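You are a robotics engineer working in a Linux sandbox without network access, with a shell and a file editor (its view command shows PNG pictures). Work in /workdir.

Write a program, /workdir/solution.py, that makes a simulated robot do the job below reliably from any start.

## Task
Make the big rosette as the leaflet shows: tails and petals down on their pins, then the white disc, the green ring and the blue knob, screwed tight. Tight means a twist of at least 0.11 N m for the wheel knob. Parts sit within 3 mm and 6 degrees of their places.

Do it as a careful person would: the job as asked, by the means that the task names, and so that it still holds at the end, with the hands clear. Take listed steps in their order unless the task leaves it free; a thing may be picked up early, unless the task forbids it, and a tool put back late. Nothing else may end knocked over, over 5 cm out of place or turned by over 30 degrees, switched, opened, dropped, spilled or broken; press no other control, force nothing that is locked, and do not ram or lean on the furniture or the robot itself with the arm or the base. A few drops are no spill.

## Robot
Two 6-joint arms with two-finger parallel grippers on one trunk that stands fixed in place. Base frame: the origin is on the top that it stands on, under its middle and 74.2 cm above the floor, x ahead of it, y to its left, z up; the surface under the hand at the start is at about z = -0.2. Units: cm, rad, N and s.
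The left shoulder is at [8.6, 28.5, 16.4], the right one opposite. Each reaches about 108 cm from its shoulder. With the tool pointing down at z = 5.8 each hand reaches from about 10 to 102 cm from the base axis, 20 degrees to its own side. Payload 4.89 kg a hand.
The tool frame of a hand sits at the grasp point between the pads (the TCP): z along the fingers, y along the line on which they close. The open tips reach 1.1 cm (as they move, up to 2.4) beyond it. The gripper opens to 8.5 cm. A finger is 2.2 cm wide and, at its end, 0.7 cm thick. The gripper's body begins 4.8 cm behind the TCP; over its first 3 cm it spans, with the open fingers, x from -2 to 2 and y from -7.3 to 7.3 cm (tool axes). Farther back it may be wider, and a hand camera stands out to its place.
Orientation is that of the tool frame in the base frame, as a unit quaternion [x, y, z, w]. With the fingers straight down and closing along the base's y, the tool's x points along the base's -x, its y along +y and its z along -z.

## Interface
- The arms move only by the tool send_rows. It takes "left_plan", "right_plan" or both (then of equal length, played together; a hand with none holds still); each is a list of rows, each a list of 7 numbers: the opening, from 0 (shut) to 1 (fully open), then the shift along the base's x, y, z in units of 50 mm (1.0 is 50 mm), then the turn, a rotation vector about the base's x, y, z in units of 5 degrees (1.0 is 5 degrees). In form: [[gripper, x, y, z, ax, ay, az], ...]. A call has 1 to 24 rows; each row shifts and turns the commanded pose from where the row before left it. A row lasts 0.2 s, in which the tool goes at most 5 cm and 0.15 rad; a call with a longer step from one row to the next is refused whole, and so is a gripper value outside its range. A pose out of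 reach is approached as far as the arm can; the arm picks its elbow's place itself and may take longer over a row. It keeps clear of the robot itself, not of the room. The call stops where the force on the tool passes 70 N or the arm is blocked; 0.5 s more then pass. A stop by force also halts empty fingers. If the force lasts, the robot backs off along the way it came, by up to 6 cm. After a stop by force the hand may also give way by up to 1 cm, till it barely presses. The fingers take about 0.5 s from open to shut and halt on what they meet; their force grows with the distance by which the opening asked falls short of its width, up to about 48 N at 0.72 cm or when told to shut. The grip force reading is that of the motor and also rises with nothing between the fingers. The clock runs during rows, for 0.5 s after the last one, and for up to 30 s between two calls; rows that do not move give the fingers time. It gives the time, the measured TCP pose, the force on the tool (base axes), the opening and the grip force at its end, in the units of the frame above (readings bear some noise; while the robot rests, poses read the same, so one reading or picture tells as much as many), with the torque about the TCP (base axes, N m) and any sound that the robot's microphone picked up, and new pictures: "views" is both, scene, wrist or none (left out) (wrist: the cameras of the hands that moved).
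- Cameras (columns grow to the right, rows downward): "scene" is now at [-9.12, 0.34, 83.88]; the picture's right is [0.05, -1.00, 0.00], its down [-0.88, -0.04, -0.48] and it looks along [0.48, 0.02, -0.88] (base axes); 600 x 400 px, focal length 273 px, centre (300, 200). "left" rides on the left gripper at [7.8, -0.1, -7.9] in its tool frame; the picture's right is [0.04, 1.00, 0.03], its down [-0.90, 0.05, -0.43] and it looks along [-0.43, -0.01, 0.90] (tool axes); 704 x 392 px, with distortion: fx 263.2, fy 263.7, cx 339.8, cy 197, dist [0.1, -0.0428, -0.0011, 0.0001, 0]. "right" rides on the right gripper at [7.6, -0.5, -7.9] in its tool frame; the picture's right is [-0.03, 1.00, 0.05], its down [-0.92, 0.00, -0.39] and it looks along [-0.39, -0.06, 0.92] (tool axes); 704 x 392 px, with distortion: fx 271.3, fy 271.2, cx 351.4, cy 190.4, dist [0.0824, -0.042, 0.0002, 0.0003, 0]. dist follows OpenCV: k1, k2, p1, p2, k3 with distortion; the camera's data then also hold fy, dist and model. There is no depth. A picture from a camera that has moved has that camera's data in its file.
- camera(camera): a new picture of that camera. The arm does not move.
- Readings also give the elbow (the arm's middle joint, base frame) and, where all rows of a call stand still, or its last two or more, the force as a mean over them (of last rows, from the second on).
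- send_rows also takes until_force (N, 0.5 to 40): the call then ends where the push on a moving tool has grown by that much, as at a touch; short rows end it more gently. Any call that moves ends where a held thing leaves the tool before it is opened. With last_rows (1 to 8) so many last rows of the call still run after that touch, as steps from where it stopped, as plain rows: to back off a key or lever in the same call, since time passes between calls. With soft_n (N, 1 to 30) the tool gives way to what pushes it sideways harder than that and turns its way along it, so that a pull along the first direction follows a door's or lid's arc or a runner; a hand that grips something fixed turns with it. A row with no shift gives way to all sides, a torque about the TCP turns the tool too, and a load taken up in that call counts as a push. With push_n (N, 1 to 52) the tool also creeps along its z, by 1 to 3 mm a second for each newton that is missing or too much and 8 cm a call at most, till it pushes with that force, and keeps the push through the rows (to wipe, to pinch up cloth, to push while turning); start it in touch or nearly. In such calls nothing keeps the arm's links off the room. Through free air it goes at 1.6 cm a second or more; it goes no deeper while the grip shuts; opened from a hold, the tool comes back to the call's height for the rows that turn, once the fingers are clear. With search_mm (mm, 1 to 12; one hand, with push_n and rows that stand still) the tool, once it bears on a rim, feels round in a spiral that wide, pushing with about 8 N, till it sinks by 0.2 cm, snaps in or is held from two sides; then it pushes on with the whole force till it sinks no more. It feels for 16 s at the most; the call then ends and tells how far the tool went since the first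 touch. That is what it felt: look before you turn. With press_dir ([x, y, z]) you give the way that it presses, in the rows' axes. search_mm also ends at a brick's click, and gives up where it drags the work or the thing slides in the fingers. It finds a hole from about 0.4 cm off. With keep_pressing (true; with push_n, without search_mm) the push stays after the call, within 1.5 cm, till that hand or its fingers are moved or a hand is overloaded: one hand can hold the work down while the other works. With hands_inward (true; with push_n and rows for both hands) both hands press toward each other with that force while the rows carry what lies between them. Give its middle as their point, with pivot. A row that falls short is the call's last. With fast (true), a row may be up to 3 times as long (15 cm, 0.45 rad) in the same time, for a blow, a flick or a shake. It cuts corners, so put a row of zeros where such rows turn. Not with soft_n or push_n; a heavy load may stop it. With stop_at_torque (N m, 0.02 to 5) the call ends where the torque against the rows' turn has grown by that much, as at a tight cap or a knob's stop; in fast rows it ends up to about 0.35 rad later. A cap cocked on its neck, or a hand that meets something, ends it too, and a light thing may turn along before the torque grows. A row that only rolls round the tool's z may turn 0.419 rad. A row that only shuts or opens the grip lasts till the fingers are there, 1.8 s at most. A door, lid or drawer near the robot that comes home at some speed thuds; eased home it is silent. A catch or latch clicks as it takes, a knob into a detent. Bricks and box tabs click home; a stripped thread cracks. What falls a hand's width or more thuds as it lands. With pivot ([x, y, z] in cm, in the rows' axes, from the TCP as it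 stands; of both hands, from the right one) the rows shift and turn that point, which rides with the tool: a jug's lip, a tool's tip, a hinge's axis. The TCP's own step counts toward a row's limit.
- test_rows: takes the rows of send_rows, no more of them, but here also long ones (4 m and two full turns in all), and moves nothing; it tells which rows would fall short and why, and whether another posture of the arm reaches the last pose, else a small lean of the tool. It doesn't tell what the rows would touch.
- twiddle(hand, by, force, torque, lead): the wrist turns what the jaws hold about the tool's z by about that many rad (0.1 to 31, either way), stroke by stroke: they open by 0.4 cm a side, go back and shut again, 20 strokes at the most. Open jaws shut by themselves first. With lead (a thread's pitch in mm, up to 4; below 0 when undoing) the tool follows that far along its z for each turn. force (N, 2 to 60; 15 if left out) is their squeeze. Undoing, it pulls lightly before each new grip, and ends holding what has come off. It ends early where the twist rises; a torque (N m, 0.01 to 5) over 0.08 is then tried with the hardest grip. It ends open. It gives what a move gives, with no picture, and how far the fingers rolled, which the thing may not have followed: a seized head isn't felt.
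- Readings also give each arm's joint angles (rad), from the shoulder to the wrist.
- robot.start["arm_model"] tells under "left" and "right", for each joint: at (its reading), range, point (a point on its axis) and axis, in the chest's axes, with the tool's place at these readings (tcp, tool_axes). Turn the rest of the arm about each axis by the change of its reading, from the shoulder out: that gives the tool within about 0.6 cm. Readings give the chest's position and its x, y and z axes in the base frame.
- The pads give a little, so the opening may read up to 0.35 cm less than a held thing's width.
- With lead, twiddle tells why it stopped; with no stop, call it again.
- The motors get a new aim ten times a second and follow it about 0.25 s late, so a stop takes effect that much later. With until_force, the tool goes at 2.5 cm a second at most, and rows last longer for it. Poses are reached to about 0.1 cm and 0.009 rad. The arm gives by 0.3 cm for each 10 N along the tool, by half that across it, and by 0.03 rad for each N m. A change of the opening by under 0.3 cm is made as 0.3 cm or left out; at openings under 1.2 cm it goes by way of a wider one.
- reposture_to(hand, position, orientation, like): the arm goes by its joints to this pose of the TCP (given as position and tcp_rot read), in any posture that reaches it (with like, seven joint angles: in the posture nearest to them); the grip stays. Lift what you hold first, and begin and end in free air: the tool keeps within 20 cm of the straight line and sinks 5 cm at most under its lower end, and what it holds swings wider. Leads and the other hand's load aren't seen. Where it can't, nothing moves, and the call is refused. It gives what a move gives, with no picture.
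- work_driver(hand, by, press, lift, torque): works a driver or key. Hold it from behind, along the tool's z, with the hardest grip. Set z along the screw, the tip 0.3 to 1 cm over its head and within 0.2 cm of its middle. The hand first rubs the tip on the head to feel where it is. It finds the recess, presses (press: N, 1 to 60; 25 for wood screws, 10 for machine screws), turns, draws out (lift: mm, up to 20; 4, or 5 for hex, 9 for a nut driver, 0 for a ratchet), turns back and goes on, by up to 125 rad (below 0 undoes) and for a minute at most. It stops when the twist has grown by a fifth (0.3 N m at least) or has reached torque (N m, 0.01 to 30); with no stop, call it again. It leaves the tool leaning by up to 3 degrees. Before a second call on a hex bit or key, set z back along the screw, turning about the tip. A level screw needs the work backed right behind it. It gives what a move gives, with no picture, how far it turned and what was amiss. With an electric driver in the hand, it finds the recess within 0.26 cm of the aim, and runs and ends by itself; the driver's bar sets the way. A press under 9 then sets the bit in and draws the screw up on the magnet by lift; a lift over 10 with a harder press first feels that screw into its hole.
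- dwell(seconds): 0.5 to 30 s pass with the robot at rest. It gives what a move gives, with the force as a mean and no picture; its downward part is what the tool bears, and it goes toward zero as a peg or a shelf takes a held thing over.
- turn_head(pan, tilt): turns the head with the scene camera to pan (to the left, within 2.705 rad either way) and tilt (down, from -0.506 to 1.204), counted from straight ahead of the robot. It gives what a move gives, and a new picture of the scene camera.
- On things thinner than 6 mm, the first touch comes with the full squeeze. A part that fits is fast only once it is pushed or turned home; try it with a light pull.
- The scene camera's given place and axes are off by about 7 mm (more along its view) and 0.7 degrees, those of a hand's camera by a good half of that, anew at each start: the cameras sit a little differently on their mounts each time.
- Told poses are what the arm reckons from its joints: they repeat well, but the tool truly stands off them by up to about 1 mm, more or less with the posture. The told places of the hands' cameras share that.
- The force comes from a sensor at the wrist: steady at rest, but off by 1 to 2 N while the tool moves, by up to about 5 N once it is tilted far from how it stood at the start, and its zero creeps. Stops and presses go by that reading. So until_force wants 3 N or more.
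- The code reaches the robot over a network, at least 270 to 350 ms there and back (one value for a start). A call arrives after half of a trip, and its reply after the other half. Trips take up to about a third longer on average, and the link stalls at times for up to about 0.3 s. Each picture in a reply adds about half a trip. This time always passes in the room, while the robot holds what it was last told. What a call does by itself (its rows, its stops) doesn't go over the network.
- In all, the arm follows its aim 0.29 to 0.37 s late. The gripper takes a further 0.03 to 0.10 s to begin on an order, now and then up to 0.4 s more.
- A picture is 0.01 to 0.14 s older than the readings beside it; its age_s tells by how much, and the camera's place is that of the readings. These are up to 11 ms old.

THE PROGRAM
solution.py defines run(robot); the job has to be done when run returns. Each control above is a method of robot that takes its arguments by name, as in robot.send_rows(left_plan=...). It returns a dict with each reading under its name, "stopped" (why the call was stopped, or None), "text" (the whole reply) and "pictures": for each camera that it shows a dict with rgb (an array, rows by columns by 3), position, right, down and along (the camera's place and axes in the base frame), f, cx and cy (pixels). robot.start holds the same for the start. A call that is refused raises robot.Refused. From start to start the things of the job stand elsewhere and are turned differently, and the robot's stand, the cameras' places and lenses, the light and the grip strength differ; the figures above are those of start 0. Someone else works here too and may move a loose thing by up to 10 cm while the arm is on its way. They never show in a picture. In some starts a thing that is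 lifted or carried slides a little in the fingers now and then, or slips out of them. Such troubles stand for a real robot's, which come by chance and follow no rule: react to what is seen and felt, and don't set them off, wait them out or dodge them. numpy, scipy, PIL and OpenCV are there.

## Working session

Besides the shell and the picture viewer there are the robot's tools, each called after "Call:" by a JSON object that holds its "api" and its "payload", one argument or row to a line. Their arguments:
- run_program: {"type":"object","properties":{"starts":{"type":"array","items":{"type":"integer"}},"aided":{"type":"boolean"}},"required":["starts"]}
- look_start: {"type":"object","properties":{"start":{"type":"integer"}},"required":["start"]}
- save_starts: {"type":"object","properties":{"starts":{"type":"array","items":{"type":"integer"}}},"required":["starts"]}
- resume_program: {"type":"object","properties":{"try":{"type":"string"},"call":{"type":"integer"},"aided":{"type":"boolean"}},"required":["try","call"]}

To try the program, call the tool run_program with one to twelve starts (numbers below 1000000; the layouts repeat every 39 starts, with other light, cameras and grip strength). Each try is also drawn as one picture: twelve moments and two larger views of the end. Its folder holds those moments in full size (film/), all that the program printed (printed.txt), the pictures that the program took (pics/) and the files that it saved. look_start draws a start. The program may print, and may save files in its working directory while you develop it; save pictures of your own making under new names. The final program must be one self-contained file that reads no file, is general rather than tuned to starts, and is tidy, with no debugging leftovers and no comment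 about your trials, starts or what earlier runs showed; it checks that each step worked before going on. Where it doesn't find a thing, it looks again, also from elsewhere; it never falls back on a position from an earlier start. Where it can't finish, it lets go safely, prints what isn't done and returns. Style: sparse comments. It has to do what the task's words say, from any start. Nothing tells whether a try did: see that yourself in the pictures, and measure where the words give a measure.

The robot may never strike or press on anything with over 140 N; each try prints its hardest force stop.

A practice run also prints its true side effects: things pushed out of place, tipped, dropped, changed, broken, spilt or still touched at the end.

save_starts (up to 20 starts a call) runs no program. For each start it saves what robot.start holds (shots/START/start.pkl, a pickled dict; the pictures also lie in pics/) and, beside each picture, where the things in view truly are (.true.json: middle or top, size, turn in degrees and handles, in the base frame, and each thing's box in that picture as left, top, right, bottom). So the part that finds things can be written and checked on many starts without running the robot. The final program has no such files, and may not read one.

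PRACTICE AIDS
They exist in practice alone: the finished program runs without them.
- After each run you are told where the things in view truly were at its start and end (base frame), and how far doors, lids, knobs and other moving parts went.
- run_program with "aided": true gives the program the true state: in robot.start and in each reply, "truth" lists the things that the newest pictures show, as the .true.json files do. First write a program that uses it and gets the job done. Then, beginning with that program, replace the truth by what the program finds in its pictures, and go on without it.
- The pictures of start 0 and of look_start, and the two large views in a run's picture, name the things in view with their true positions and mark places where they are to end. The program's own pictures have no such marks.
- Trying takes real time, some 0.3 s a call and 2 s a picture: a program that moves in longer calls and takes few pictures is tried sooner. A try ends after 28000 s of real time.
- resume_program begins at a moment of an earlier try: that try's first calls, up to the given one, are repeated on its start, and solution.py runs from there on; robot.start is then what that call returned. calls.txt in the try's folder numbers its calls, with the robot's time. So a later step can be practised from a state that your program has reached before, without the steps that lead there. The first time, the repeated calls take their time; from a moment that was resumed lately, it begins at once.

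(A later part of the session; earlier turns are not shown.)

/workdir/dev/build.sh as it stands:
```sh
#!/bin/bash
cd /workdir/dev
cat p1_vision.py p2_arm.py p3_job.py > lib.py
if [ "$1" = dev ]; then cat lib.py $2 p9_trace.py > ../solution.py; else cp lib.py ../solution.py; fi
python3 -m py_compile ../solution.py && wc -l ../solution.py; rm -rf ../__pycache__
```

```bash
cd /workdir; cat dev/p3_job.py
```

```text
Step = namedtuple("Step", "colour kind seat")

# grips: where on the part the finger tips may go (x, y, turn in degrees) and how wide it is there;
# height: of the finger tips over its underside; travel: from the top of the pins down to the seat;
# gap: how far over the seat it may be when it is let go; lean: how far the hand may lean there, in degrees.
Handling = namedtuple("Handling", "grips height travel gap lean")
HANDLING = {"tail": Handling([(x, 0, 0, 2.38) for x in (1.2, 0.5, 2.2, 3.0, -1.4, -2.8, -4.2)], 0.15, 0.75, 0.35, 24),
            "petal": Handling([(0.7, 0, 0, 4.68), (0.1, -0.17, 30, 4.98), (0.1, 0.17, -30, 4.98), (0, 0, 90, 7.03)],
                              0.15, 0.75, 0.35, 24),
            "disc": Handling([(0, 0, 0, 2.98)], 0.8, 2.6, 0.35, 24),
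            "ring": Handling([(0, 0, 0, 5.79)], 0.25, 1.0, 0.35, 18),
            "knob": Handling([(0, 0, 0, 3.79)], 0.4, 1.0, 1.15, 0)}
# tool: its pose in the part's frame; direct: whether the part can be seated from this grasp.
Grasp = namedtuple("Grasp", "tool width direct")
FINGER_GAP = 0.45
CARRY_HEIGHT = 6.3
EASY_REACH, CROSS_REACH = 39, 22
STROKE = 1.75
SNUG, TIGHT = 0.15, 0.22
TRIES = 16


def leaning(tips, width, lean):
    """The tool's pose with the finger tips at this place. A positive lean (degrees) raises the camera."""
    return tips @ shift(z=1.1 * abs(np.sin(lean * DEG))) @ turn(y=lean * DEG) @ overhead(0, 0, tip_reach(width))


def finger_prints(width):
    """Points under the two finger tips, in the tool frame, as they go round a thing of this width."""
    return np.array([(x, side * (width / 2 + FINGER_GAP + y), tip_reach(width))
                     for x in (-1.1, -0.4, 0.4, 1.1) for y in (0.4, 0.8) for side in (-1, 1)])


class Job:
    def __init__(self, robot):
        self.robot = robot
        self.left, self.right = self.arms = Arm(robot, "left"), Arm(robot, "right")
        self.arm = self.left
        self.size = 0.96
        self.backing = shift(z=-0.5)
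        self.leaflet = None
        self.survey = None
        self.steps, self.done = [], []
        self.held, self.grip = None, None
        self.left_at = {}
        self.failed_picks = []
        self.shaken, self.tight = False, False

    # What is known of the work

    @property
    def other(self):
        return self.right if self.arm is self.left else self.left

    @property
    def table(self):
        return self.backing[2, 3]

    def shape(self, kind):
        return moved(SHAPES[kind], np.eye(4), self.size)

    def width(self, kind):
        return HANDLING[kind].grips[0][3] * self.size

    def seat(self, step):
        seat = SEATS[step.kind][step.seat]
        return pose_of(self.size * seat[:3, 3], seat[:3, :3])

    def assembly(self):
        """The backing and what is on it. Seated parts have some play, so their edges count less."""
        parts = [moved(SHAPES[step.kind], self.seat(step), self.size, 0.25) for step in self.done]
        return sum(parts, self.shape("backing"))

    def missing(self):
        return [step for step in self.steps if step not in self.done]

    def due(self):
        missing = self.missing()
        return [step for step in missing if step.kind == missing[0].kind]

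    def is_near_work(self, point):
        return norm(point - carry(self.backing, (4, 0, 0))) < 17

    def past_load(self, view):
        return view.hiding(solids(self.shape(self.held.kind), view.tool @ self.grip)) if self.held else view

    def is_in_use(self, step, pose):
        offsets = [inv(self.backing @ self.seat(other)) @ pose
                   for other in self.done if other.kind == step.kind and other != step]
        return any(norm(offset[:2, 3]) < 1 and abs(heading(offset)) < 12 * DEG for offset in offsets)

    def before_leaflet(self, points, margin):
        x, y, z = carry(inv(self.leaflet), points).T
        return np.all((z > margin) | (abs(x) > 21 + margin) | (y > 30.5 + margin))

    def allows(self, tool):
        upright = tilt(tool) < 50 * DEG and abs(tool[2, 1]) < 0.55
        return upright and self.arm.reaches(tool) and self.before_leaflet(carry(tool, HAND), 0.5)

    def colour_match(self, view, step, pose):
        body = self.shape(step.kind)[0]
        return likeness(paint(view, carry(pose, lifted(body.points - 0.2 * body.normals, body.high))), step.colour)

    # Looking

    def use(self, arm):
        """Makes this the working arm and swings the other one out of its way."""
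        self.arm = arm
        if apart(self.other.pose, self.other.parking) > 2:
            self.other.go(self.other.raised(10), self.other.waypoint, self.other.parking)

    def lookouts(self, first, middle_first):
        for arm in sorted(self.arms, key=lambda arm: arm is not first):
            self.use(arm)
            places = [(33, 30, 32, 5), (33, 0, 32, 5)][::-1 if middle_first else 1]
            for x, y, z, pitch in places + [(33, 18, 26, 28), (35, 22, 30, -12), (33, 42, 26, 20)]:
                self.survey = arm.look(arm.raised(10), overhead(x, 6 + arm.outer * y, z, pitch))
                yield self.survey

    def look_over(self, pose, height):
        """A view with the camera nearly straight above the pose."""
        outward = pose[:2, 3] + (5, 0) - self.arm.base[:2]
        x, y = self.arm.base[:2] + outward * max(1, 27 / norm(outward))
        tool = overhead(x, y, height, np.clip(2 * (27 - norm(outward)), 0, 25))
        while not self.before_leaflet(carry(tool, HAND), 2):
            tool = shift(-1) @ tool
        return self.arm.look(self.arm.raised(10), tool)

    def read_leaflet(self, attempt):
        self.use(self.left)
        view = self.arm.look(overhead(36 - attempt, (10, 20, 0)[attempt % 3], 30, -25))
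        face, share = find_leaflet(view, self.table)
        colours = [paint(view, carry(face, points)) for points in DRAWN_TAILS]
        match_of = {order: [likeness(colour, name) for colour, name in zip(colours, order)]
                    for order in itertools.permutations(("orange", "white", "green"))}
        order = max(match_of, key=lambda order: sum(match_of[order]))
        if share < 0.6 or min(match_of[order]) < -0.15:
            raise Setback("the leaflet cannot be read")
        self.leaflet = face
        self.steps = [*(Step(order[seat], "tail", seat) for seat in (1, 0, 2)),
                      *(Step("orange", "petal", seat) for seat in (1, 2, 3, 4, 5, 0)),
                      Step("white", "disc", 0), Step("green", "ring", 0), Step("blue", "knob", 0)]

    def spot_backing(self, view):
        view, shape, y = self.past_load(view), self.assembly(), view.tool[1, 3]
        guesses = scan(view, shape, self.table, ((12, y - 30), (58, y + 30)), False, 4, 0.3)
        found = best_of(fit([view], shape, guess, LYING) for guess in guesses if self.before_leaflet(guess[:3, 3], 0))
        return level(found.pose) if found.share > 0.55 else None

    def find_backing(self):
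        for view in self.lookouts(self.arm, True):
            pose = self.spot_backing(view)
            if pose is not None:
                return pose
        raise Setback("the backing is not in sight")

    def track_backing(self, view):
        """Updates the backing's pose from a close view. If it has been moved, finds it anew and returns False."""
        found = fit_or_search([self.past_load(view)], self.assembly(), self.backing, (0.3, 0.3, 0.03, 0, 0, 0.03),
                              (0.4, 0.4, 0.03, 0, 0, 0.05))
        if found.share > 0.5:
            stayed = apart(found.pose, self.backing) < 0.5
            self.backing = found.pose
            return stayed
        pose = self.spot_backing(self.look_over(self.backing, 21))
        if pose is None and self.held:
            raise Setback("the backing has been moved")
        pose = self.find_backing() if pose is None else pose
        pose[2, 3] = self.table
        self.backing = fit([self.past_load(self.look_over(pose, 15))], self.assembly(), pose, ON_TABLE).pose
        return False

    def calibrate(self, arm, attempt):
        """Measures the kit and this hand's camera mount by looking at the backing from all round."""
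        self.use(arm)
        pose = self.find_backing()
        self.use(arm)
        centre = shift(*pose[:2, 3], self.table)
        roll = arm.posture(centre @ overhead(0, 0, 9))[1]
        places = [(-110, 4, 0, 9, 0), (0, 2, -4, 9, 0), (0, 0, 0, 9, -20), (0, 5, 0, 9, 25), (0, 2, 4, 9, 0),
                  (110, 4, 0, 9, 0), (110, 4, 0, 17, 0)]
        tools = [centre @ turn(z=angle * DEG - roll) @ overhead(x, y, z + attempt // 2, pitch)
                 for angle, x, y, z, pitch in places]
        views = [arm.look(tool) for tool in tools if self.allows(tool) and arm.can_go(tool)]
        if len(views) < 4:
            raise Setback("there is no room to look at the backing")
        arm.mount_error[:] = 0
        found, size = calibrate(views, self.shape("backing"), pose, 0.03)
        if found.share < 0.6:
            arm.mount_error[:] = 0
            raise Setback("the views of the backing do not agree")
        self.backing, self.size = found.pose, self.size * size

    def shape_at(self, kind, pose):
        """On a seat, the holes of tails and petals are left out, as the pins in them have stronger edges."""
        seats = [self.backing @ self.seat(step) for step in self.steps if step.kind == kind and kind in PINS]
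        return self.shape(kind)[:1] if any(apart(pose, seat) < 0.5 for seat in seats) else self.shape(kind)

    def locate(self, views, kind, guess):
        return fit_or_search(views, self.shape_at(kind, guess), guess, LYING, TILTED, floor=self.table - 0.7)

    def sightings(self, view, step, area, heights, spread):
        """Where in the area the view may show such a loose part, the likeliest first."""
        shape, scored = self.shape(step.kind), []
        for height in heights:
            for guess in scan(view, shape, self.table + height, area, step.kind in ROUND, 40 // len(heights)):
                if self.before_leaflet(guess[:3, 3], 0):
                    pose, share = fit([view], shape, guess, spread, (3, 2, 2))
                    colour = self.colour_match(view, step, pose)
                    if share > 0.45 and colour > -0.12 and not self.is_in_use(step, pose):
                        scored.append((share + min(colour, 0.2), pose))
        poses = [pose for _, pose in sorted(scored, key=lambda entry: -entry[0])]
        return [pose for i, pose in enumerate(poses) if all(apart(pose, other) > 1 for other in poses[:i])][:3]

    def guesses(self, step):
        """Searches where the part left the fingers, if it did, and then the whole table."""
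        last = self.left_at.get(step)
        for aside in () if last is None else (0, 6):
            view = self.look_over(shift(y=aside) @ last, 19)
            sightings = self.sightings(view, step, (last[:2, 3] - 7, last[:2, 3] + 7), (0.3, 1.3, 2.3, 3.3), TILTED)
            yield from sorted(sightings, key=lambda pose: apart(pose, last) > 4)
        for view in self.lookouts(self.right if step.kind == "petal" else self.left, last is not None):
            y = view.tool[1, 3]
            yield from self.sightings(view, step, ((5, y - 32), (66, y + 32)), [0.9], LYING)

    def find(self, step):
        for guess in self.guesses(step):
            if self.arm.outer * guess[1, 3] > -CROSS_REACH:
                view = self.look_over(guess, 14)
                pose, share = self.locate([view], step.kind, guess)
                if share > 0.72 and self.colour_match(view, step, pose) > 0:
                    if apart(pose, self.backing) < 13:
                        self.track_backing(view.hiding(solids(self.shape(step.kind), pose)))
                    if not self.is_in_use(step, pose):
                        return pose, view
        raise Setback(f"the {step.colour} {step.kind} is not in sight")

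    def gap(self, step, pose):
        """How far the holes of a part at this pose stand over its seat."""
        holes = self.size * lifted(HOLES[step.kind], 0)
        return carry(inv(self.backing @ self.seat(step)) @ pose, holes)[:, 2].max()

    def is_seated(self, step, view):
        seat = self.backing @ self.seat(step)
        rise, spread = (0.6, LYING) if step.kind == "knob" else (0, SEATED)
        pose, share = fit_or_search([view], self.shape_at(step.kind, seat), seat @ shift(z=rise), spread, TILTED,
                                    floor=seat[2, 3] - 0.35)
        return (share > 0.65 and apart(pose, seat) < 0.35 and self.gap(step, pose) < HANDLING[step.kind].gap
                and tilt(pose) < 12 * DEG and (step.kind in ROUND or abs(heading(inv(seat) @ pose)) < 6 * DEG))

    def inspect(self, loose):
        """Takes tails and petals that have come off their pins off the list of what is done."""
        for kind, middle in ("tail", 11), ("petal", 0):
            steps = [step for step in self.done if step.kind == kind]
            if not steps:
                continue
            view = self.look_over(self.backing @ shift(middle), 17).hiding(loose)
            if not self.track_backing(view):
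                raise Setback("the backing has been moved")
            over = [prism for prism in self.assembly() if prism.low > self.seat(steps[0])[2, 3] + 0.5]
            view = view.hiding(solids(over, self.backing))
            for step in steps:
                seat = self.backing @ self.seat(step)
                if len(outline(view, self.shape_at(kind, seat), seat)[0]) >= 16 and not self.is_seated(step, view):
                    self.done.remove(step)
                    self.left_at[step] = seat

    # Handling

    def way_to_room(self, view):
        """How the backing has to be shifted for the finished rosette to clear the things around it."""
        view = view.hiding(solids(self.shape("backing"), self.backing))
        clutter = Clutter(view, self.backing[:2, 3], 27, self.table + 1.2, 0.024, 4)
        parts = [moved(SHAPES[step.kind], self.backing @ self.seat(step), self.size)[0] for step in self.steps]
        edge = np.vstack([np.r_[part.points, part.corners] for part in parts])
        needed = np.where(norm(edge - self.backing[:2, 3], axis=1) > 10, 0.9, 0.3)
        ways = np.mgrid[-8:8.1:0.5, -8:8.1:0.5].reshape(2, -1).T
        spare = (clutter.clearance(edge + ways[:, None], 10) - needed).min(1)
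        if spare[len(ways) // 2] >= 0 or spare.max() < 0:
            return np.zeros(2)
        return ways[np.argmax(np.minimum(spare, 0.7) - 0.15 * norm(ways, axis=1) - 2 * (spare < 0))]

    def make_room(self, attempt):
        """Slides the backing by its stud where that is needed. After a few setbacks, the work goes on without."""
        arm = self.arm
        for _ in range(attempt, 6):
            arm.opening = 1.0
            x, y, _ = carry(self.backing, (4, 0, 0))
            view = arm.look(arm.raised(10), overhead(np.clip(x, 26, 38), y, 30, 5))
            if not self.track_backing(view):
                continue
< truncated lines 294-338 >
...              in_the_way = np.max((cdist(tips[:, :2], rims[:, :2]) < 0.55) * (rims[:, 2] - tips[:, 2:]))
                cost += 9 * (in_the_way > 0.25) + 9 * (in_the_way > 1.2)
                cost += 9 * sum(cdist(tips, failed).min(1).max() < 0.7 for failed in self.failed_picks)
                choices.append((cost + 7, grasp._replace(direct=False)))
                if grasp.direct and self.allows(self.seating_pose(step, inv(grasp.tool))):
                    choices.append((cost, grasp))
        out_of_reach = []
        for _, grasp in sorted(choices, key=lambda choice: choice[0])[:150]:
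            pick, seated = pose @ grasp.tool, self.seating_pose(step, inv(grasp.tool))
            if any(grasp.tool is tool for tool in out_of_reach):
                continue
            if not self.arm.can_go(pick @ shift(z=-8), pick):
                out_of_reach.append(grasp.tool)
            elif not grasp.direct or self.arm.can_go(shift(z=5) @ seated, seated):
                return grasp
        raise Setback(f"the {step.kind} is out of reach")

    def carrying_pose(self):
        lowest = solid(self.shape(self.held.kind)[0], self.arm.pose @ self.grip)[:, 2].min()
        return self.arm.raised(self.arm.pose[2, 3] + self.table + CARRY_HEIGHT - lowest)

    def check_grip(self, view):
        """Measures how the part sits in the fingers."""
        kind = self.held.kind
        if not self.arm.holds:
            raise Setback(f"the {kind} has slipped out")
        found = fit_or_search([view], self.shape(kind), view.tool @ self.grip, (0.3, 0.1, 0.05, 0.006, 0.012, 0.05),
                              (0.5, 0.1, 0.3, 0.04, 0.15, 0.08))
        if found.share < 0.45:
            raise Setback(f"the {kind} sits badly in the fingers")
        self.grip = inv(view.tool) @ found.pose

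    def pick(self, step, pose, view, grasp):
        arm, planned = self.arm, pose @ grasp.tool
        arm.opening = (grasp.width + 2 * FINGER_GAP) / FULL_OPENING
        arm.go(planned @ shift(z=-8))
        seen, share = self.locate([view, arm.look(planned @ shift(z=-3.5), pace=SLOW)], step.kind, pose)
        if share < 0.55:
            raise Setback(f"the {step.kind} has been moved")
        if step.kind in ROUND:
            seen = seen @ turn(z=heading(pose) - heading(seen))
        goal = seen @ grasp.tool
        if not arm.can_go(goal):
            goal = shift(*(seen - pose)[:3, 3]) @ planned
        self.failed_picks.append(carry(goal, finger_prints(grasp.width)))
        arm.take(goal, grasp.width)
        self.held, self.grip, self.failed_picks = step, inv(arm.pose) @ seen, []
        self.done = [other for other in self.done if other != step]
        self.check_grip(arm.look(shift(z=1) @ arm.pose, self.carrying_pose(), pace=SLOW))

    def drag_clear(self, step, pose, view, grasp):
        """Draws the part into the open, with the shut fingers bearing on its top."""
        arm, shape = self.arm, self.shape(step.kind)
        rim = carry(pose, lifted(np.vstack([shape[0].points + out * shape[0].normals for out in (0, 0.7, 1.4)]), 0))
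        ways = lifted(disk(2.5, 0, 0, 24).points, 0)
        clutter = self.clutter_around(step, pose, view)
        cost = sum(np.exp(-clutter.clearance(rim + share * ways[:, None], 10) / 0.4).mean(1) for share in (0.5, 1))
        cost += 0.01 * abs(norm(pose[:2, 3] + ways[:, :2] - arm.base[:2], axis=1) - EASY_REACH)
        way = ways[np.argmin(cost)]
        above = pose @ pose_of((0, 0, shape[-1].high + 1.5), grasp.tool[:3, :3]) @ shift(z=-tip_reach(0))
        arm.opening = 0.0
        arm.go(above @ shift(z=-6))
        arm.go(above, pace=SLOW)
        self.left_at[step], self.failed_picks = shift(*way) @ pose, []
        if arm.feel((0, 0, -2.8), 4, 0.2):
            arm.send([np.zeros(6)] * 3 + [np.r_[way, 0, 0, 0] / 12] * 12, push_n=4, press_dir=[0, 0, -1])
        arm.go(arm.raised(9), pace=2)

    def let_go(self):
        self.arm.grip(max(self.arm.width + 0.7, 2))
        if self.held:
            self.left_at[self.held] = self.arm.pose @ self.grip
            self.held = None
        return self.arm.look(self.arm.pose @ shift(z=-4), pace=SLOW)

    def set_down(self):
        """Lays the held part on a free spot from which it can be taken with an upright hand."""
        arm, body = self.arm, self.shape(self.held.kind)[0]
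        clutter = Clutter(self.survey, self.survey.tool[:2, 3], 30, self.table + 0.7)
        spots = lifted(np.mgrid[18:52:1.5, -36:56:1.5].reshape(2, -1).T, self.table + 2.2)
        spots = spots[abs(norm(spots[:, :2] - arm.base[:2], axis=1) - EASY_REACH) < 11]
        needs = np.r_[lifted(np.r_[body.points, body.points / 2], 0), carry(inv(self.grip), finger_prints(arm.width))]
        choices = []
        for angle in range(0, 360, 30):
            room = clutter.clearance(spots[:, None] + carry(turn(z=angle * DEG), needs), 0).min(1)
            for spot, free in zip(spots[room > 0.2], room[room > 0.2]):
                tool = shift(*spot) @ turn(z=angle * DEG) @ inv(self.grip)
                if self.allows(shift(z=-2.2) @ tool):
                    twist = abs(arm.posture(tool)[1] - arm.posture(arm.pose)[1])
                    way = apart(tool, arm.pose) + apart(tool, self.backing)
                    choices.append((way + twist - 15 * min(free, 2), tool))
        for _, tool in sorted(choices, key=lambda choice: choice[0])[:200:10]:
            if arm.can_go(shift(z=CARRY_HEIGHT - 2.2) @ tool, shift(z=-2.2) @ tool):
                arm.go(shift(z=CARRY_HEIGHT - 2.2) @ tool, tool, pace=2.5)
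                break
        arm.feel((0, 0, self.table - 0.4 - (arm.pose @ self.grip)[2, 3]), 4, 0.15)
        self.let_go()

    def line_up(self, step):
        """Brings the part over its seat, looking at both, and returns the tool's pose for seating it."""
        arm, height = self.arm, HANDLING[step.kind].travel * self.size
        for _ in range(4):
            goal = self.seating_pose(step, self.grip)
            rise = self.table + CARRY_HEIGHT - (goal @ self.grip)[2, 3]
            # Unless the camera is over the holes, the hand has to stand aside to see enough of the backing.
            aside = 6.5 if step.kind in ROUND else 11 * (self.grip[0, 0] > 0)
            view = arm.look(self.carrying_pose(), shift(*-aside * goal[:2, 0], rise) @ goal, pace=2.5)
            self.check_grip(view)
            if not self.track_backing(view):
                continue
            if not aside:
                view = arm.look(shift(z=height + 0.5) @ self.seating_pose(step, self.grip), pace=SLOW)
                self.check_grip(view)
                if not self.track_backing(view):
                    continue
            goal = self.seating_pose(step, self.grip)
            if step.kind == "ring":
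                disc = self.backing @ self.seat(self.steps[-3])
                seen = fit([self.past_load(view)], self.shape("disc"), disc, (0.3, 0.3, 0.03, 0, 0, 0)).pose
                goal = shift(*(seen - disc)[:2, 3]) @ goal
            return goal
        raise Setback("the backing does not stay put")

    def lower_onto_seat(self, step):
        arm, holes = self.arm, self.size * lifted(HOLES[step.kind], 0)
        for x, y in (0, 0), (0, 0), (0.1, 0), (-0.1, 0), (0, 0.1), (0, -0.1):
            goal = self.line_up(step) @ shift(x, y)
            above = shift(z=HANDLING[step.kind].travel * self.size + 0.4) @ goal
            arm.go(shift(z=arm.pose[2, 3] - above[2, 3]) @ above, above, pace=SLOW)
            arm.settle(above, carry(self.grip, holes))
            arm.feel((0, 0, goal[2, 3] - 0.4 - arm.pose[2, 3]), 7, 0.1)
            self.check_grip(arm.look())
            if self.gap(step, arm.pose @ self.grip) < HANDLING[step.kind].gap:
                return
            arm.go(above, pace=0.3)
        raise Setback(f"the {step.kind} does not go down")

    def put_on(self, step):
        self.lower_onto_seat(step)
        if step.kind == "knob":
            self.arm.twist((self.arm.pose @ self.grip)[:3, 3], 1.2, SNUG)
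        if not self.is_seated(step, self.let_go()):
            raise Setback(f"the {step.kind} is not on its seat")

    def next_step(self):
        """Where a part is hemmed in on its tray, its neighbours go first. What covers a seat has to come off."""
        due = self.due()
        failures = sum(not self.is_near_work(prints[0]) for prints in self.failed_picks)
        covering = [step for step in self.steps[-4:]
                    if step in self.done and self.seat(step)[2, 3] > self.seat(due[0])[2, 3]]
        return covering[-1] if covering else due[failures // 2 % len(due)]

    def add_part(self, attempt):
        step = self.next_step()
        if attempt % 6 == 5 and step in self.left_at and abs(self.left_at[step][1, 3]) < CROSS_REACH:
            self.use(self.other)
        pose, view = self.find(step)
        if self.shaken:
            self.inspect(solids(self.shape(step.kind), pose))
            self.shaken = attempt > 0
        if step in self.done or apart(pose, self.backing @ self.seat(step)) > 1 or not self.is_seated(step, view):
            grasp = self.choose_grasp(step, pose, view)
            failures = sum(norm(prints.mean(0) - pose[:3, 3]) < 5 for prints in self.failed_picks)
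            if failures >= 3 and pose[2, 3] < self.table + 1.2 and self.is_near_work(pose[:3, 3]):
                self.drag_clear(step, pose, view, grasp)
                raise Setback(f"the {step.kind} is hemmed in")
            self.pick(step, pose, view, grasp)
            hid_petals = step.kind == "disc" and apart(pose, self.backing) < 12
            if not grasp.direct or step not in self.due() or hid_petals:
                raise Setback(f"the {step.kind} has to be laid aside first")
            self.put_on(step)
        self.done.append(step)

    def check_hold(self):
        self.other.note(self.arm.reply)
        if not self.other.holds:
            raise Setback("the holding hand has slipped")

    def wring_to(self, torque):
        readings = [0.0]
        while len(readings) < 15 and np.mean(readings[-2:]) < torque:
            readings.append(self.arm.wring())
            self.check_hold()
        return np.mean(readings[-2:]) >= torque

    def screw_down(self, tool):
        """Turns the knob stroke by stroke: briskly till it is snug, then slowly till it is tight."""
        arm, snug = self.arm, False
        for _ in range(40):
            arm.grip(self.width("knob") + 2 * FINGER_GAP)
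            arm.go(tool @ turn(z=-STROKE / 2))
            self.check_hold()
            idle = arm.moment[2]
            if abs(idle) > 0.1:
                break
            arm.squeeze(self.width("knob"))
            if snug and self.wring_to(idle + TIGHT):
                return
            snug = not snug and arm.twist(tool[:3, 3], STROKE, SNUG)
        raise Setback("the knob does not get tight")

    def tightening_poses(self):
        """The working hand on the knob. The other one leans away, and reaches deep round a petal clear of the tails."""
        knob = self.backing @ self.seat(self.steps[-1]) @ shift(z=HANDLING["knob"].height)
        petals = [self.backing @ self.seat(step) for step in self.steps if step.kind == "petal" and step.seat]
        for petal in sorted(petals, key=lambda petal: self.arm.outer * petal[1, 3])[:3]:
            on_knob = leaning(pose_of(knob[:3, 3], petal[:3, :3]), self.width("knob"), 0)
            on_petal = leaning(petal @ shift(self.size, 0, -0.6) @ turn(z=np.pi), self.width("petal"), -36)
            if (all(self.allows(on_knob @ turn(z=end * STROKE / 2)) for end in (-1, 1))
                    and self.before_leaflet(carry(on_petal @ shift(z=-10), HAND), 1)
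                    and self.other.can_go(self.other.waypoint, on_petal @ shift(z=-10), on_petal)):
                return on_knob, on_petal
        raise Setback("the rosette cannot be held still")

    def tighten(self, attempt):
        self.use(self.arms[attempt // 2 % 2])
        arm, holder = self.arm, self.other
        arm.opening = (self.width("knob") + 2 * FINGER_GAP) / FULL_OPENING
        holder.opening = (self.width("petal") + 2 * FINGER_GAP) / FULL_OPENING
        if not self.track_backing(arm.look(arm.raised(10), shift(z=5) @ self.tightening_poses()[0])):
            raise Setback("the backing has been moved")
        on_knob, on_petal = self.tightening_poses()
        arm.take(on_knob, self.width("knob"))
        try:
            holder.go(holder.waypoint, on_petal @ shift(z=-8))
            holder.take(on_petal, self.width("petal") - 0.1)
            self.screw_down(on_knob)
        finally:
            arm.grip(self.width("knob") + 2 * FINGER_GAP)
            holder.grip(self.width("petal") + 2 * FINGER_GAP)
            holder.go(holder.raised(11), pace=2)
        seat = self.backing @ self.seat(self.steps[-1])
        pose, share = self.locate([self.let_go()], "knob", seat)
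        if share < 0.55 or pose[2, 3] > seat[2, 3] + 0.3:
            raise Setback("the knob sticks before it is down")

    # The course of the job

    def free_hand(self):
        """Leaves the working hand empty and above the work."""
        arm = self.arm
        if self.held:
            arm.go(self.carrying_pose(), pace=SLOW)
            if arm.holds:
                self.set_down()
            else:
                self.shaken = True
        if arm.squeezing:
            self.let_go()
        arm.go(arm.raised(9), pace=2)

    def persist(self, action, *arguments):
        for attempt in range(TRIES):
            try:
                if attempt:
                    self.free_hand()
                return action(*arguments, attempt)
            except (Setback, self.robot.Refused):
                if attempt == TRIES - 1:
                    raise

    def run(self):
        for arm in self.arms:
            arm.go(shift(min(0, 36 - arm.pose[0, 3]), 0, 1) @ arm.pose)
        self.persist(self.read_leaflet)
        self.persist(self.calibrate, self.right)
        self.persist(self.calibrate, self.left)
        self.persist(self.make_room)
        for _ in range(3 * len(self.steps)):
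            self.persist(self.add_part)
            if self.steps[-1] in self.done:
                self.persist(self.tighten)
                self.tight = True
                break
        if self.missing():
            raise Setback("parts have come off again")

    def withdraw(self, _attempt):
        self.free_hand()
        for arm in self.arms:
            arm.go(arm.raised(16), pace=2)


def run(robot):
    job = Job(robot)
    try:
        job.run()
    except (Setback, robot.Refused) as setback:
        left = [f"{step.colour} {step.kind}" for step in job.missing()] if job.steps else ["all parts"]
        left += [] if job.tight else ["tightening the knob"]
        print(f"Not done: {', '.join(left)}. Reason: {setback}.")
    try:
        job.persist(job.withdraw)
    except (Setback, robot.Refused) as setback:
        print(f"The hands are not clear: {setback}.")
```

```bash
cd /workdir; sed -n 290,342p dev/p3_job.py; cat dev/p2_arm.py
```

```text
            x, y, _ = carry(self.backing, (4, 0, 0))
            view = arm.look(arm.raised(10), overhead(np.clip(x, 26, 38), y, 30, 5))
            if not self.track_backing(view):
                continue
            way = self.way_to_room(view)
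            if not way.any():
                return
            arm.opening = 2.5 / FULL_OPENING
            if self.track_backing(arm.look(overhead(*self.backing[:2, 3], self.table + 9.5))):
                arm.go(overhead(*self.backing[:2, 3], self.table + 7.8))
                if arm.feel((0, 0, -2.3), 5, 0.2):
                    raise Setback("the stud cannot be taken")
                arm.squeeze(0.7)
                start = arm.pose
                arm.feel((*way, 0.1), 12, 0.25)
                self.backing = shift(*(arm.pose - start)[:2, 3]) @ self.backing
                self.track_backing(self.let_go())

    def grasps(self, kind):
        """All grasps with their costs. The best are upright, with the camera over the holes."""
        handling = HANDLING[kind]
        turns = [(0, angle) for angle in range(0, 360, 10)] if kind in ROUND else [(0, 0), (3, 180)]
        for rank, (x, y, angle, width) in enumerate(np.array(handling.grips) * [self.size, self.size, 1, self.size]):
            for (cost, turned), lean in itertools.product(turns, range(-30, 49, 6)):
                tool = leaning(shift(x, y, handling.height) @ turn(z=(angle + turned) * DEG), width, lean)
                direct = x >= 0 and angle == 0 and abs(lean) <= handling.lean
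                yield cost + 0.5 * rank + (lean / 12) ** 2, Grasp(tool, width, direct)

    def seating_pose(self, step, grip):
        """The tool's pose with the part on its seat. For round parts, the camera is on the arm's own side."""
        seat = self.backing @ self.seat(step)
        if step.kind in ROUND:
            seat = seat @ turn(z=self.arm.outer * np.pi / 2 - heading(seat @ inv(grip)))
        return seat @ inv(grip)

    def clutter_around(self, step, pose, view):
        return Clutter(view.hiding(solids(self.shape(step.kind), pose)), pose[:2, 3], 10, pose[2, 3] + 0.7)

    def choose_grasp(self, step, pose, view):
        clutter = self.clutter_around(step, pose, view)
        rims = carry(self.backing, np.vstack([lifted(prism.points, prism.high) for prism in self.assembly()]))
        choices = []
        for cost, grasp in self.grasps(step.kind):
            pick = pose @ grasp.tool
            if self.allows(pick):
                tips = carry(pick, finger_prints(grasp.width))
                cost += 0.1 * abs(self.arm.posture(pick)[1])
                cost += 20 * np.exp(-clutter.clearance(tips, 10) / 0.4).mean()
                in_the_way = np.max((cdist(tips[:, :2], rims[:, :2]) < 0.55) * (rims[:, 2] - tips[:, 2:]))
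                cost += 9 * (in_the_way > 0.25) + 9 * (in_the_way > 1.2)
                cost += 9 * sum(cdist(tips, failed).min(1).max() < 0.7 for failed in self.failed_picks)
                choices.append((cost + 7, grasp._replace(direct=False)))
                if grasp.direct and self.allows(self.seating_pose(step, inv(grasp.tool))):


FULL_OPENING = 8.5
SLOW = 1.5
ROW_UNITS = np.array([5.0] * 3 + [5 * DEG] * 3)
FINEST_STEP = np.array([0.1] * 3 + [0.5 * DEG] * 3)
# Corners of the finger tips, the gripper's body, the camera and the wrist, in the tool frame.
HAND = np.array([(x, side * y, z) for xs, y, z in (((-1.1, 1.1), 4, 2.4), ((-2, 2), 6.5, -4.8), ((10.5,), 3, -7),
                                                  ((-5, 5), 5, -14), ((-6, 6), 6, -24))
                 for x in xs for side in (-1, 1)])


def overhead(x, y, z, pitch=0):
    return shift(x, y, z) @ turn(y=(180 + pitch) * DEG)


class Setback(Exception):
    """A step did not work out."""


class Arm:
    def __init__(self, robot, side):
        self.robot, self.side = robot, side
        model = robot.start["arm_model"][side]
        joints = np.array(model["point"])
        self.base = joints[0] + robot.start["chest position"]
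        self.offset = (joints[5] - joints[0]) @ model["axis"][1]
        self.outer = np.sign(self.base[1])
        self.waypoint, self.parking = overhead(38, 35 * self.outer, 21), overhead(44, 54 * self.outer, 19)
        self.opening, self.squeezing = 1.0, False
        self.note(robot.start)
        self.mount = inv(self.pose) @ told_pose(robot.start["pictures"][side])
        self.mount_error = np.zeros(6)

    def note(self, reply):
        position, rotation, self.width, self.moment = (reply[f"{self.side}_{name}"]
                                                       for name in ("position", "tcp_rot", "grip_width", "moment"))
        self.pose = pose_of(position, Rotation.from_quat(rotation).as_matrix())
        self.reply = reply
        return reply

    @property
    def holds(self):
        return self.squeezing and self.width > self.opening * FULL_OPENING + 0.45

    def posture(self, pose):
        """The distance from shoulder to wrist and the roll of the last joint at this pose of the tool."""
        wrist = carry(pose, (0, 0, -24.2)) - self.base
        swing = np.arctan2(wrist[1], wrist[0]) - np.arcsin(np.clip(self.offset / norm(wrist[:2]), -1, 1))
        across = np.array([-np.sin(swing), np.cos(swing), 0])
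        inward = np.cross(across, pose[:3, 2])
        inward /= norm(inward)
        return norm(wrist + 10 * inward - self.offset * across), np.arctan2(inward @ pose[:3, 1], inward @ pose[:3, 0])

    def reaches(self, pose):
        span, roll = self.posture(pose)
        return 15.7 < span < 79 and abs(roll) < 2.94

    def between(self, start, end, share):
        """A pose on the way that bends round the arm's base and never rolls through the wrist's end stop."""
        position, along = ((1 - share) * start + share * end)[:3, [3, 2]].T
        length, angle = norm(step_between(start, end).reshape(2, 3), axis=1)
        bulge = 2 * max(0, length + 15 * angle - 9)
        first, last = (norm(pose[:2, 3] - self.base[:2]) for pose in (start, end))
        least = min(27, first + bulge * share, last + bulge * (1 - share))
        outward = position[:2] - self.base[:2]
        position[:2] = self.base[:2] + outward * max(1, least / norm(outward))
        along = along / norm(along)
        across = np.cross([1, 0, 0], along) / norm(along[1:])
        pose = pose_of(position, np.c_[np.cross(across, along), across, along])
        roll = (1 - share) * self.posture(start)[1] + share * self.posture(end)[1]
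        return pose @ turn(z=self.posture(pose)[1] - roll)

    def steps(self, poses, pace):
        steps = []
        for start, end in zip([self.pose, *poses], poses):
            for count in itertools.count(1):
                way = [self.between(start, end, share) for share in np.linspace(0, 1, count + 1)]
                leg = np.array([step_between(a, b) for a, b in zip(way, way[1:])])
                if norm(leg[:, :3], axis=1).max() <= pace and norm(leg[:, 3:], axis=1).max() <= 0.145:
                    break
            steps += [*leg, np.zeros(6)]
        return steps

    def plan(self, steps):
        return {self.side + "_plan": [[self.opening, *(step / ROW_UNITS).tolist()] for step in steps]}

    def can_go(self, *poses):
        steps = np.array(self.steps(poses, 4))
        merged = [group.sum(0) for group in np.array_split(steps, min(len(steps), 24))]
        return not any("short" in key for key in self.robot.test_rows(**self.plan(merged)))

    def send(self, steps, views="none", **options):
        for first in range(0, len(steps), 24):
            reply = self.note(self.robot.send_rows(**self.plan(steps[first:first + 24]), **options,
                                                   views=views if first + 24 >= len(steps) else "none"))
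            if reply["stopped"]:
                break
        return reply

    def go(self, *poses, pace=3.5, views="none"):
        """pace is in cm for each row. Slow moves are those near things: a touch ends them."""
        for way in poses, poses[-1:]:
            reply = self.send(self.steps(way, pace), views, **({"until_force": 10} if pace <= SLOW else {}))
            distance, angle = norm(step_between(self.pose, poses[-1]).reshape(2, 3), axis=1)
            if reply["stopped"]:
                break
            if distance < 1 and angle < 0.1:
                return reply
        raise Setback(f"the {self.side} arm is held up")

    def look(self, *poses, pace=3.5):
        reply = self.go(*poses, pace=pace, views="wrist") if poses else self.robot.camera(camera=self.side)
        return View(reply["pictures"][self.side], self.mount, self.mount_error, self.width)

    def settle(self, goal, points):
        """The arm moves in whole steps: takes those that bring the points (tool frame) right over their goal."""
        def miss(step):
            return (carry(goal, points) - carry(stepped(self.pose, step * FINEST_STEP), points))[:, :2]

        def cost(step):
            return norm(miss(step), axis=1).max() + 0.008 * norm(step[3:] - wanted) ** 2 + 0.02 * step.any()

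        for _ in range(3):
            wanted = (step_between(self.pose, goal) / FINEST_STEP)[3:]
            choices = [np.r_[0, 0, 0, np.rint(wanted) + trim] for trim in itertools.product((0, -1, 1), repeat=3)]
            for step in choices:
                step[:2] = np.rint(miss(step).mean(0) / FINEST_STEP[:2])
            step = min([np.zeros(6), *choices], key=cost)
            if not step.any():
                return
            self.send([step * FINEST_STEP, np.zeros(6)])

    def feel(self, way, force, pace):
        """Goes this way slowly, and tells whether a touch ended it."""
        count = int(norm(way) / pace) + 1
        return bool(self.send([np.r_[way, 0, 0, 0] / count] * count, until_force=force)["stopped"])

    def twist(self, centre, angle, torque):
        """Turns clockwise about the vertical through the centre, bearing down a little. Tells whether it stuck."""
        count = int(angle / 0.09) + 1
        return bool(self.send([np.array([0, 0, -0.1, 0, 0, -angle]) / count] * count, stop_at_torque=torque,
                              pivot=(centre - self.pose[:3, 3]).tolist())["stopped"])

    def wring(self):
        """Turns clockwise a little and tells the torque at rest. The reading chatters, so several count."""
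        self.send([np.array([0, 0, 0, 0, 0, -2 * DEG])] * 3 + [np.zeros(6)] * 2)
        return np.mean([self.note(self.robot.dwell(seconds=0.5))[self.side + "_moment"][2] for _ in range(6)])

    def grip(self, width, squeezing=False):
        self.opening, self.squeezing = float(np.clip(width / FULL_OPENING, 0, 1)), squeezing
        self.send([np.zeros(6)] * 3)

    def squeeze(self, width):
        """Grips a thing of this width with full force. Fingers that miss it do not shut, as they would press down."""
        self.grip(width - 1.3, True)
        if abs(self.width - width) > 0.4:
            raise Setback("the fingers have missed")

    def take(self, goal, width):
        self.go(goal @ shift(z=-1.8), pace=SLOW)
        self.settle(goal @ shift(z=-1.8), [(0, 0, 2)])
        self.feel(goal[:3, 3] - self.pose[:3, 3], 4, 0.2)
        if self.pose[2, 3] > goal[2, 3] + 0.3:
            raise Setback("something is in the way of the fingers")
        self.squeeze(width)

    def raised(self, height):
        """The pose drawn back along the fingers to this height."""
        return self.pose @ shift(z=max(0, height - self.pose[2, 3]) / self.pose[2, 2])
```

```bash
cd /workdir; cat dev/p4_undo.py dev/p4_drop.py; cat dev/res.py; python3 dev/res.py 035; ls runs/035_start47
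```

```text
# ---- practice only: pretends that a tail has come off once the ring is on ----
_ns = Job.next_step
def _ns2(job):
    if len(job.done) == 11 and not hasattr(job, 'undid'):
        job.undid = True; s = job.steps[1]; job.done.remove(s); job.left_at[s] = job.backing @ job.seat(s)
    return _ns(job)
Job.next_step = _ns2


# ---- practice only: lets parts fall ----
_rng = None
_go, _put = Arm.go, Job.put_on
_seen = set()
def _put2(job, step):
    global _rng, _job
    _job = job
    if _rng is None: _rng = np.random.default_rng(int(abs(job.robot.start["left_position"][0]) * 100) + SEED)
    if step not in _seen: job.drop = _rng.choice(['end', 'end', 'end', 'any', 'low'])
    _seen.add(step)
    return _put(job, step)
def _go2(arm, *poses, pace=3.5, views="none"):
    job = globals().get('_job'); who = _sys._getframe(2).f_code.co_name + _sys._getframe(1).f_code.co_name
    if job and job.held and job.drop:
        first = 'line_up' in who and pace > SLOW
        if first if job.drop == 'any' or (job.drop == 'end' and job.held.kind not in ROUND) else (not first and ('line_up' in who or 'lower' in who)):
            steps = arm.steps(poses, pace)
            n = _rng.integers(1, len(steps)) if job.drop == 'any' or not first else max(1, len(steps) - _rng.integers(1, 6))
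            job.drop = None
            arm.send(steps[:n]); arm.opening = (arm.width + 0.5) / FULL_OPENING; arm.send([np.zeros(6)]); arm.grip(arm.width - 1.6, True)
            _log('DROP', job.held.kind, [(t['centre'], t['yaw'], t['tilt']) for t in _T['calls'][-1][2].get('truth') or [] if job.held.kind in t['name'] and 'tray' not in t['name'] and norm(t['centre'][:2] - (arm.pose @ job.grip)[:2, 3]) < 5])
            raise Setback.__new__(Setback)
    return _go(arm, *poses, pace=pace, views=views)
Arm.go, Job.put_on = _go2, _put2
SEED = 1
# res.py RUNPREFIX : judges the end state from the last true states in the traces
import sys,glob,pickle,numpy as np,re
for d in sorted(glob.glob(f'/workdir/runs/{sys.argv[1]}*')):
    L=open(d+'/trace.txt').read().split('\n'); n=0; ev=[]
    for l in L:
        m=re.match(r'(\d+) ',l); n=int(m[1]) if m else n
        if l.startswith(('INSPECT','KNOB')): ev.append(f'{n}:{l[:60]}')
        if l.startswith('GAP') and float(l.split()[-1])>(1.0 if 'knob' in l else .25): ev.append(f'{n}:gap {l.split()[2][6:-2]} {l.split()[-1]}')
    w=[float(l.split()[-1].strip('] ')) for l in L if '/wring' in l and 'seconds' in l]
    print(d.split('/')[-1],'wring',len(w)//6,np.reshape(w,(-1,6)).mean(1).round(2)[-7:],*ev)
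035_start40 wring 8 [0.08 0.1  0.16 0.14 0.17 0.17 0.26] 260:gap ring 0.63
035_start41 wring 7 [0.07 0.05 0.1  0.16 0.18 0.2  0.44]
035_start42 wring 10 [0.09 0.12 0.15 0.19 0.2  0.25 0.3 ]
035_start43 wring 6 [0.01 0.12 0.12 0.14 0.21 0.29] 267:gap ring 0.92
035_start44 wring 7 [0.   0.03 0.06 0.09 0.11 0.15 0.25] 217:gap petal 0.41
035_start45 wring 7 [0.09 0.1  0.13 0.15 0.18 0.24 0.34]
035_start46 wring 6 [0.07 0.08 0.1  0.17 0.25 0.26] 264:gap ring 0.87
035_start47 wring 9 [-0.01  0.05  0.03  0.06  0.04  0.16  0.27] 204:gap petal 0.28
calls.txt
film
film.png
pics
printed.txt
solution.py
trace.pkl
trace.txt
```

```bash
cd /workdir; dev/build.sh dev
```

```text
1362 ../solution.py
```

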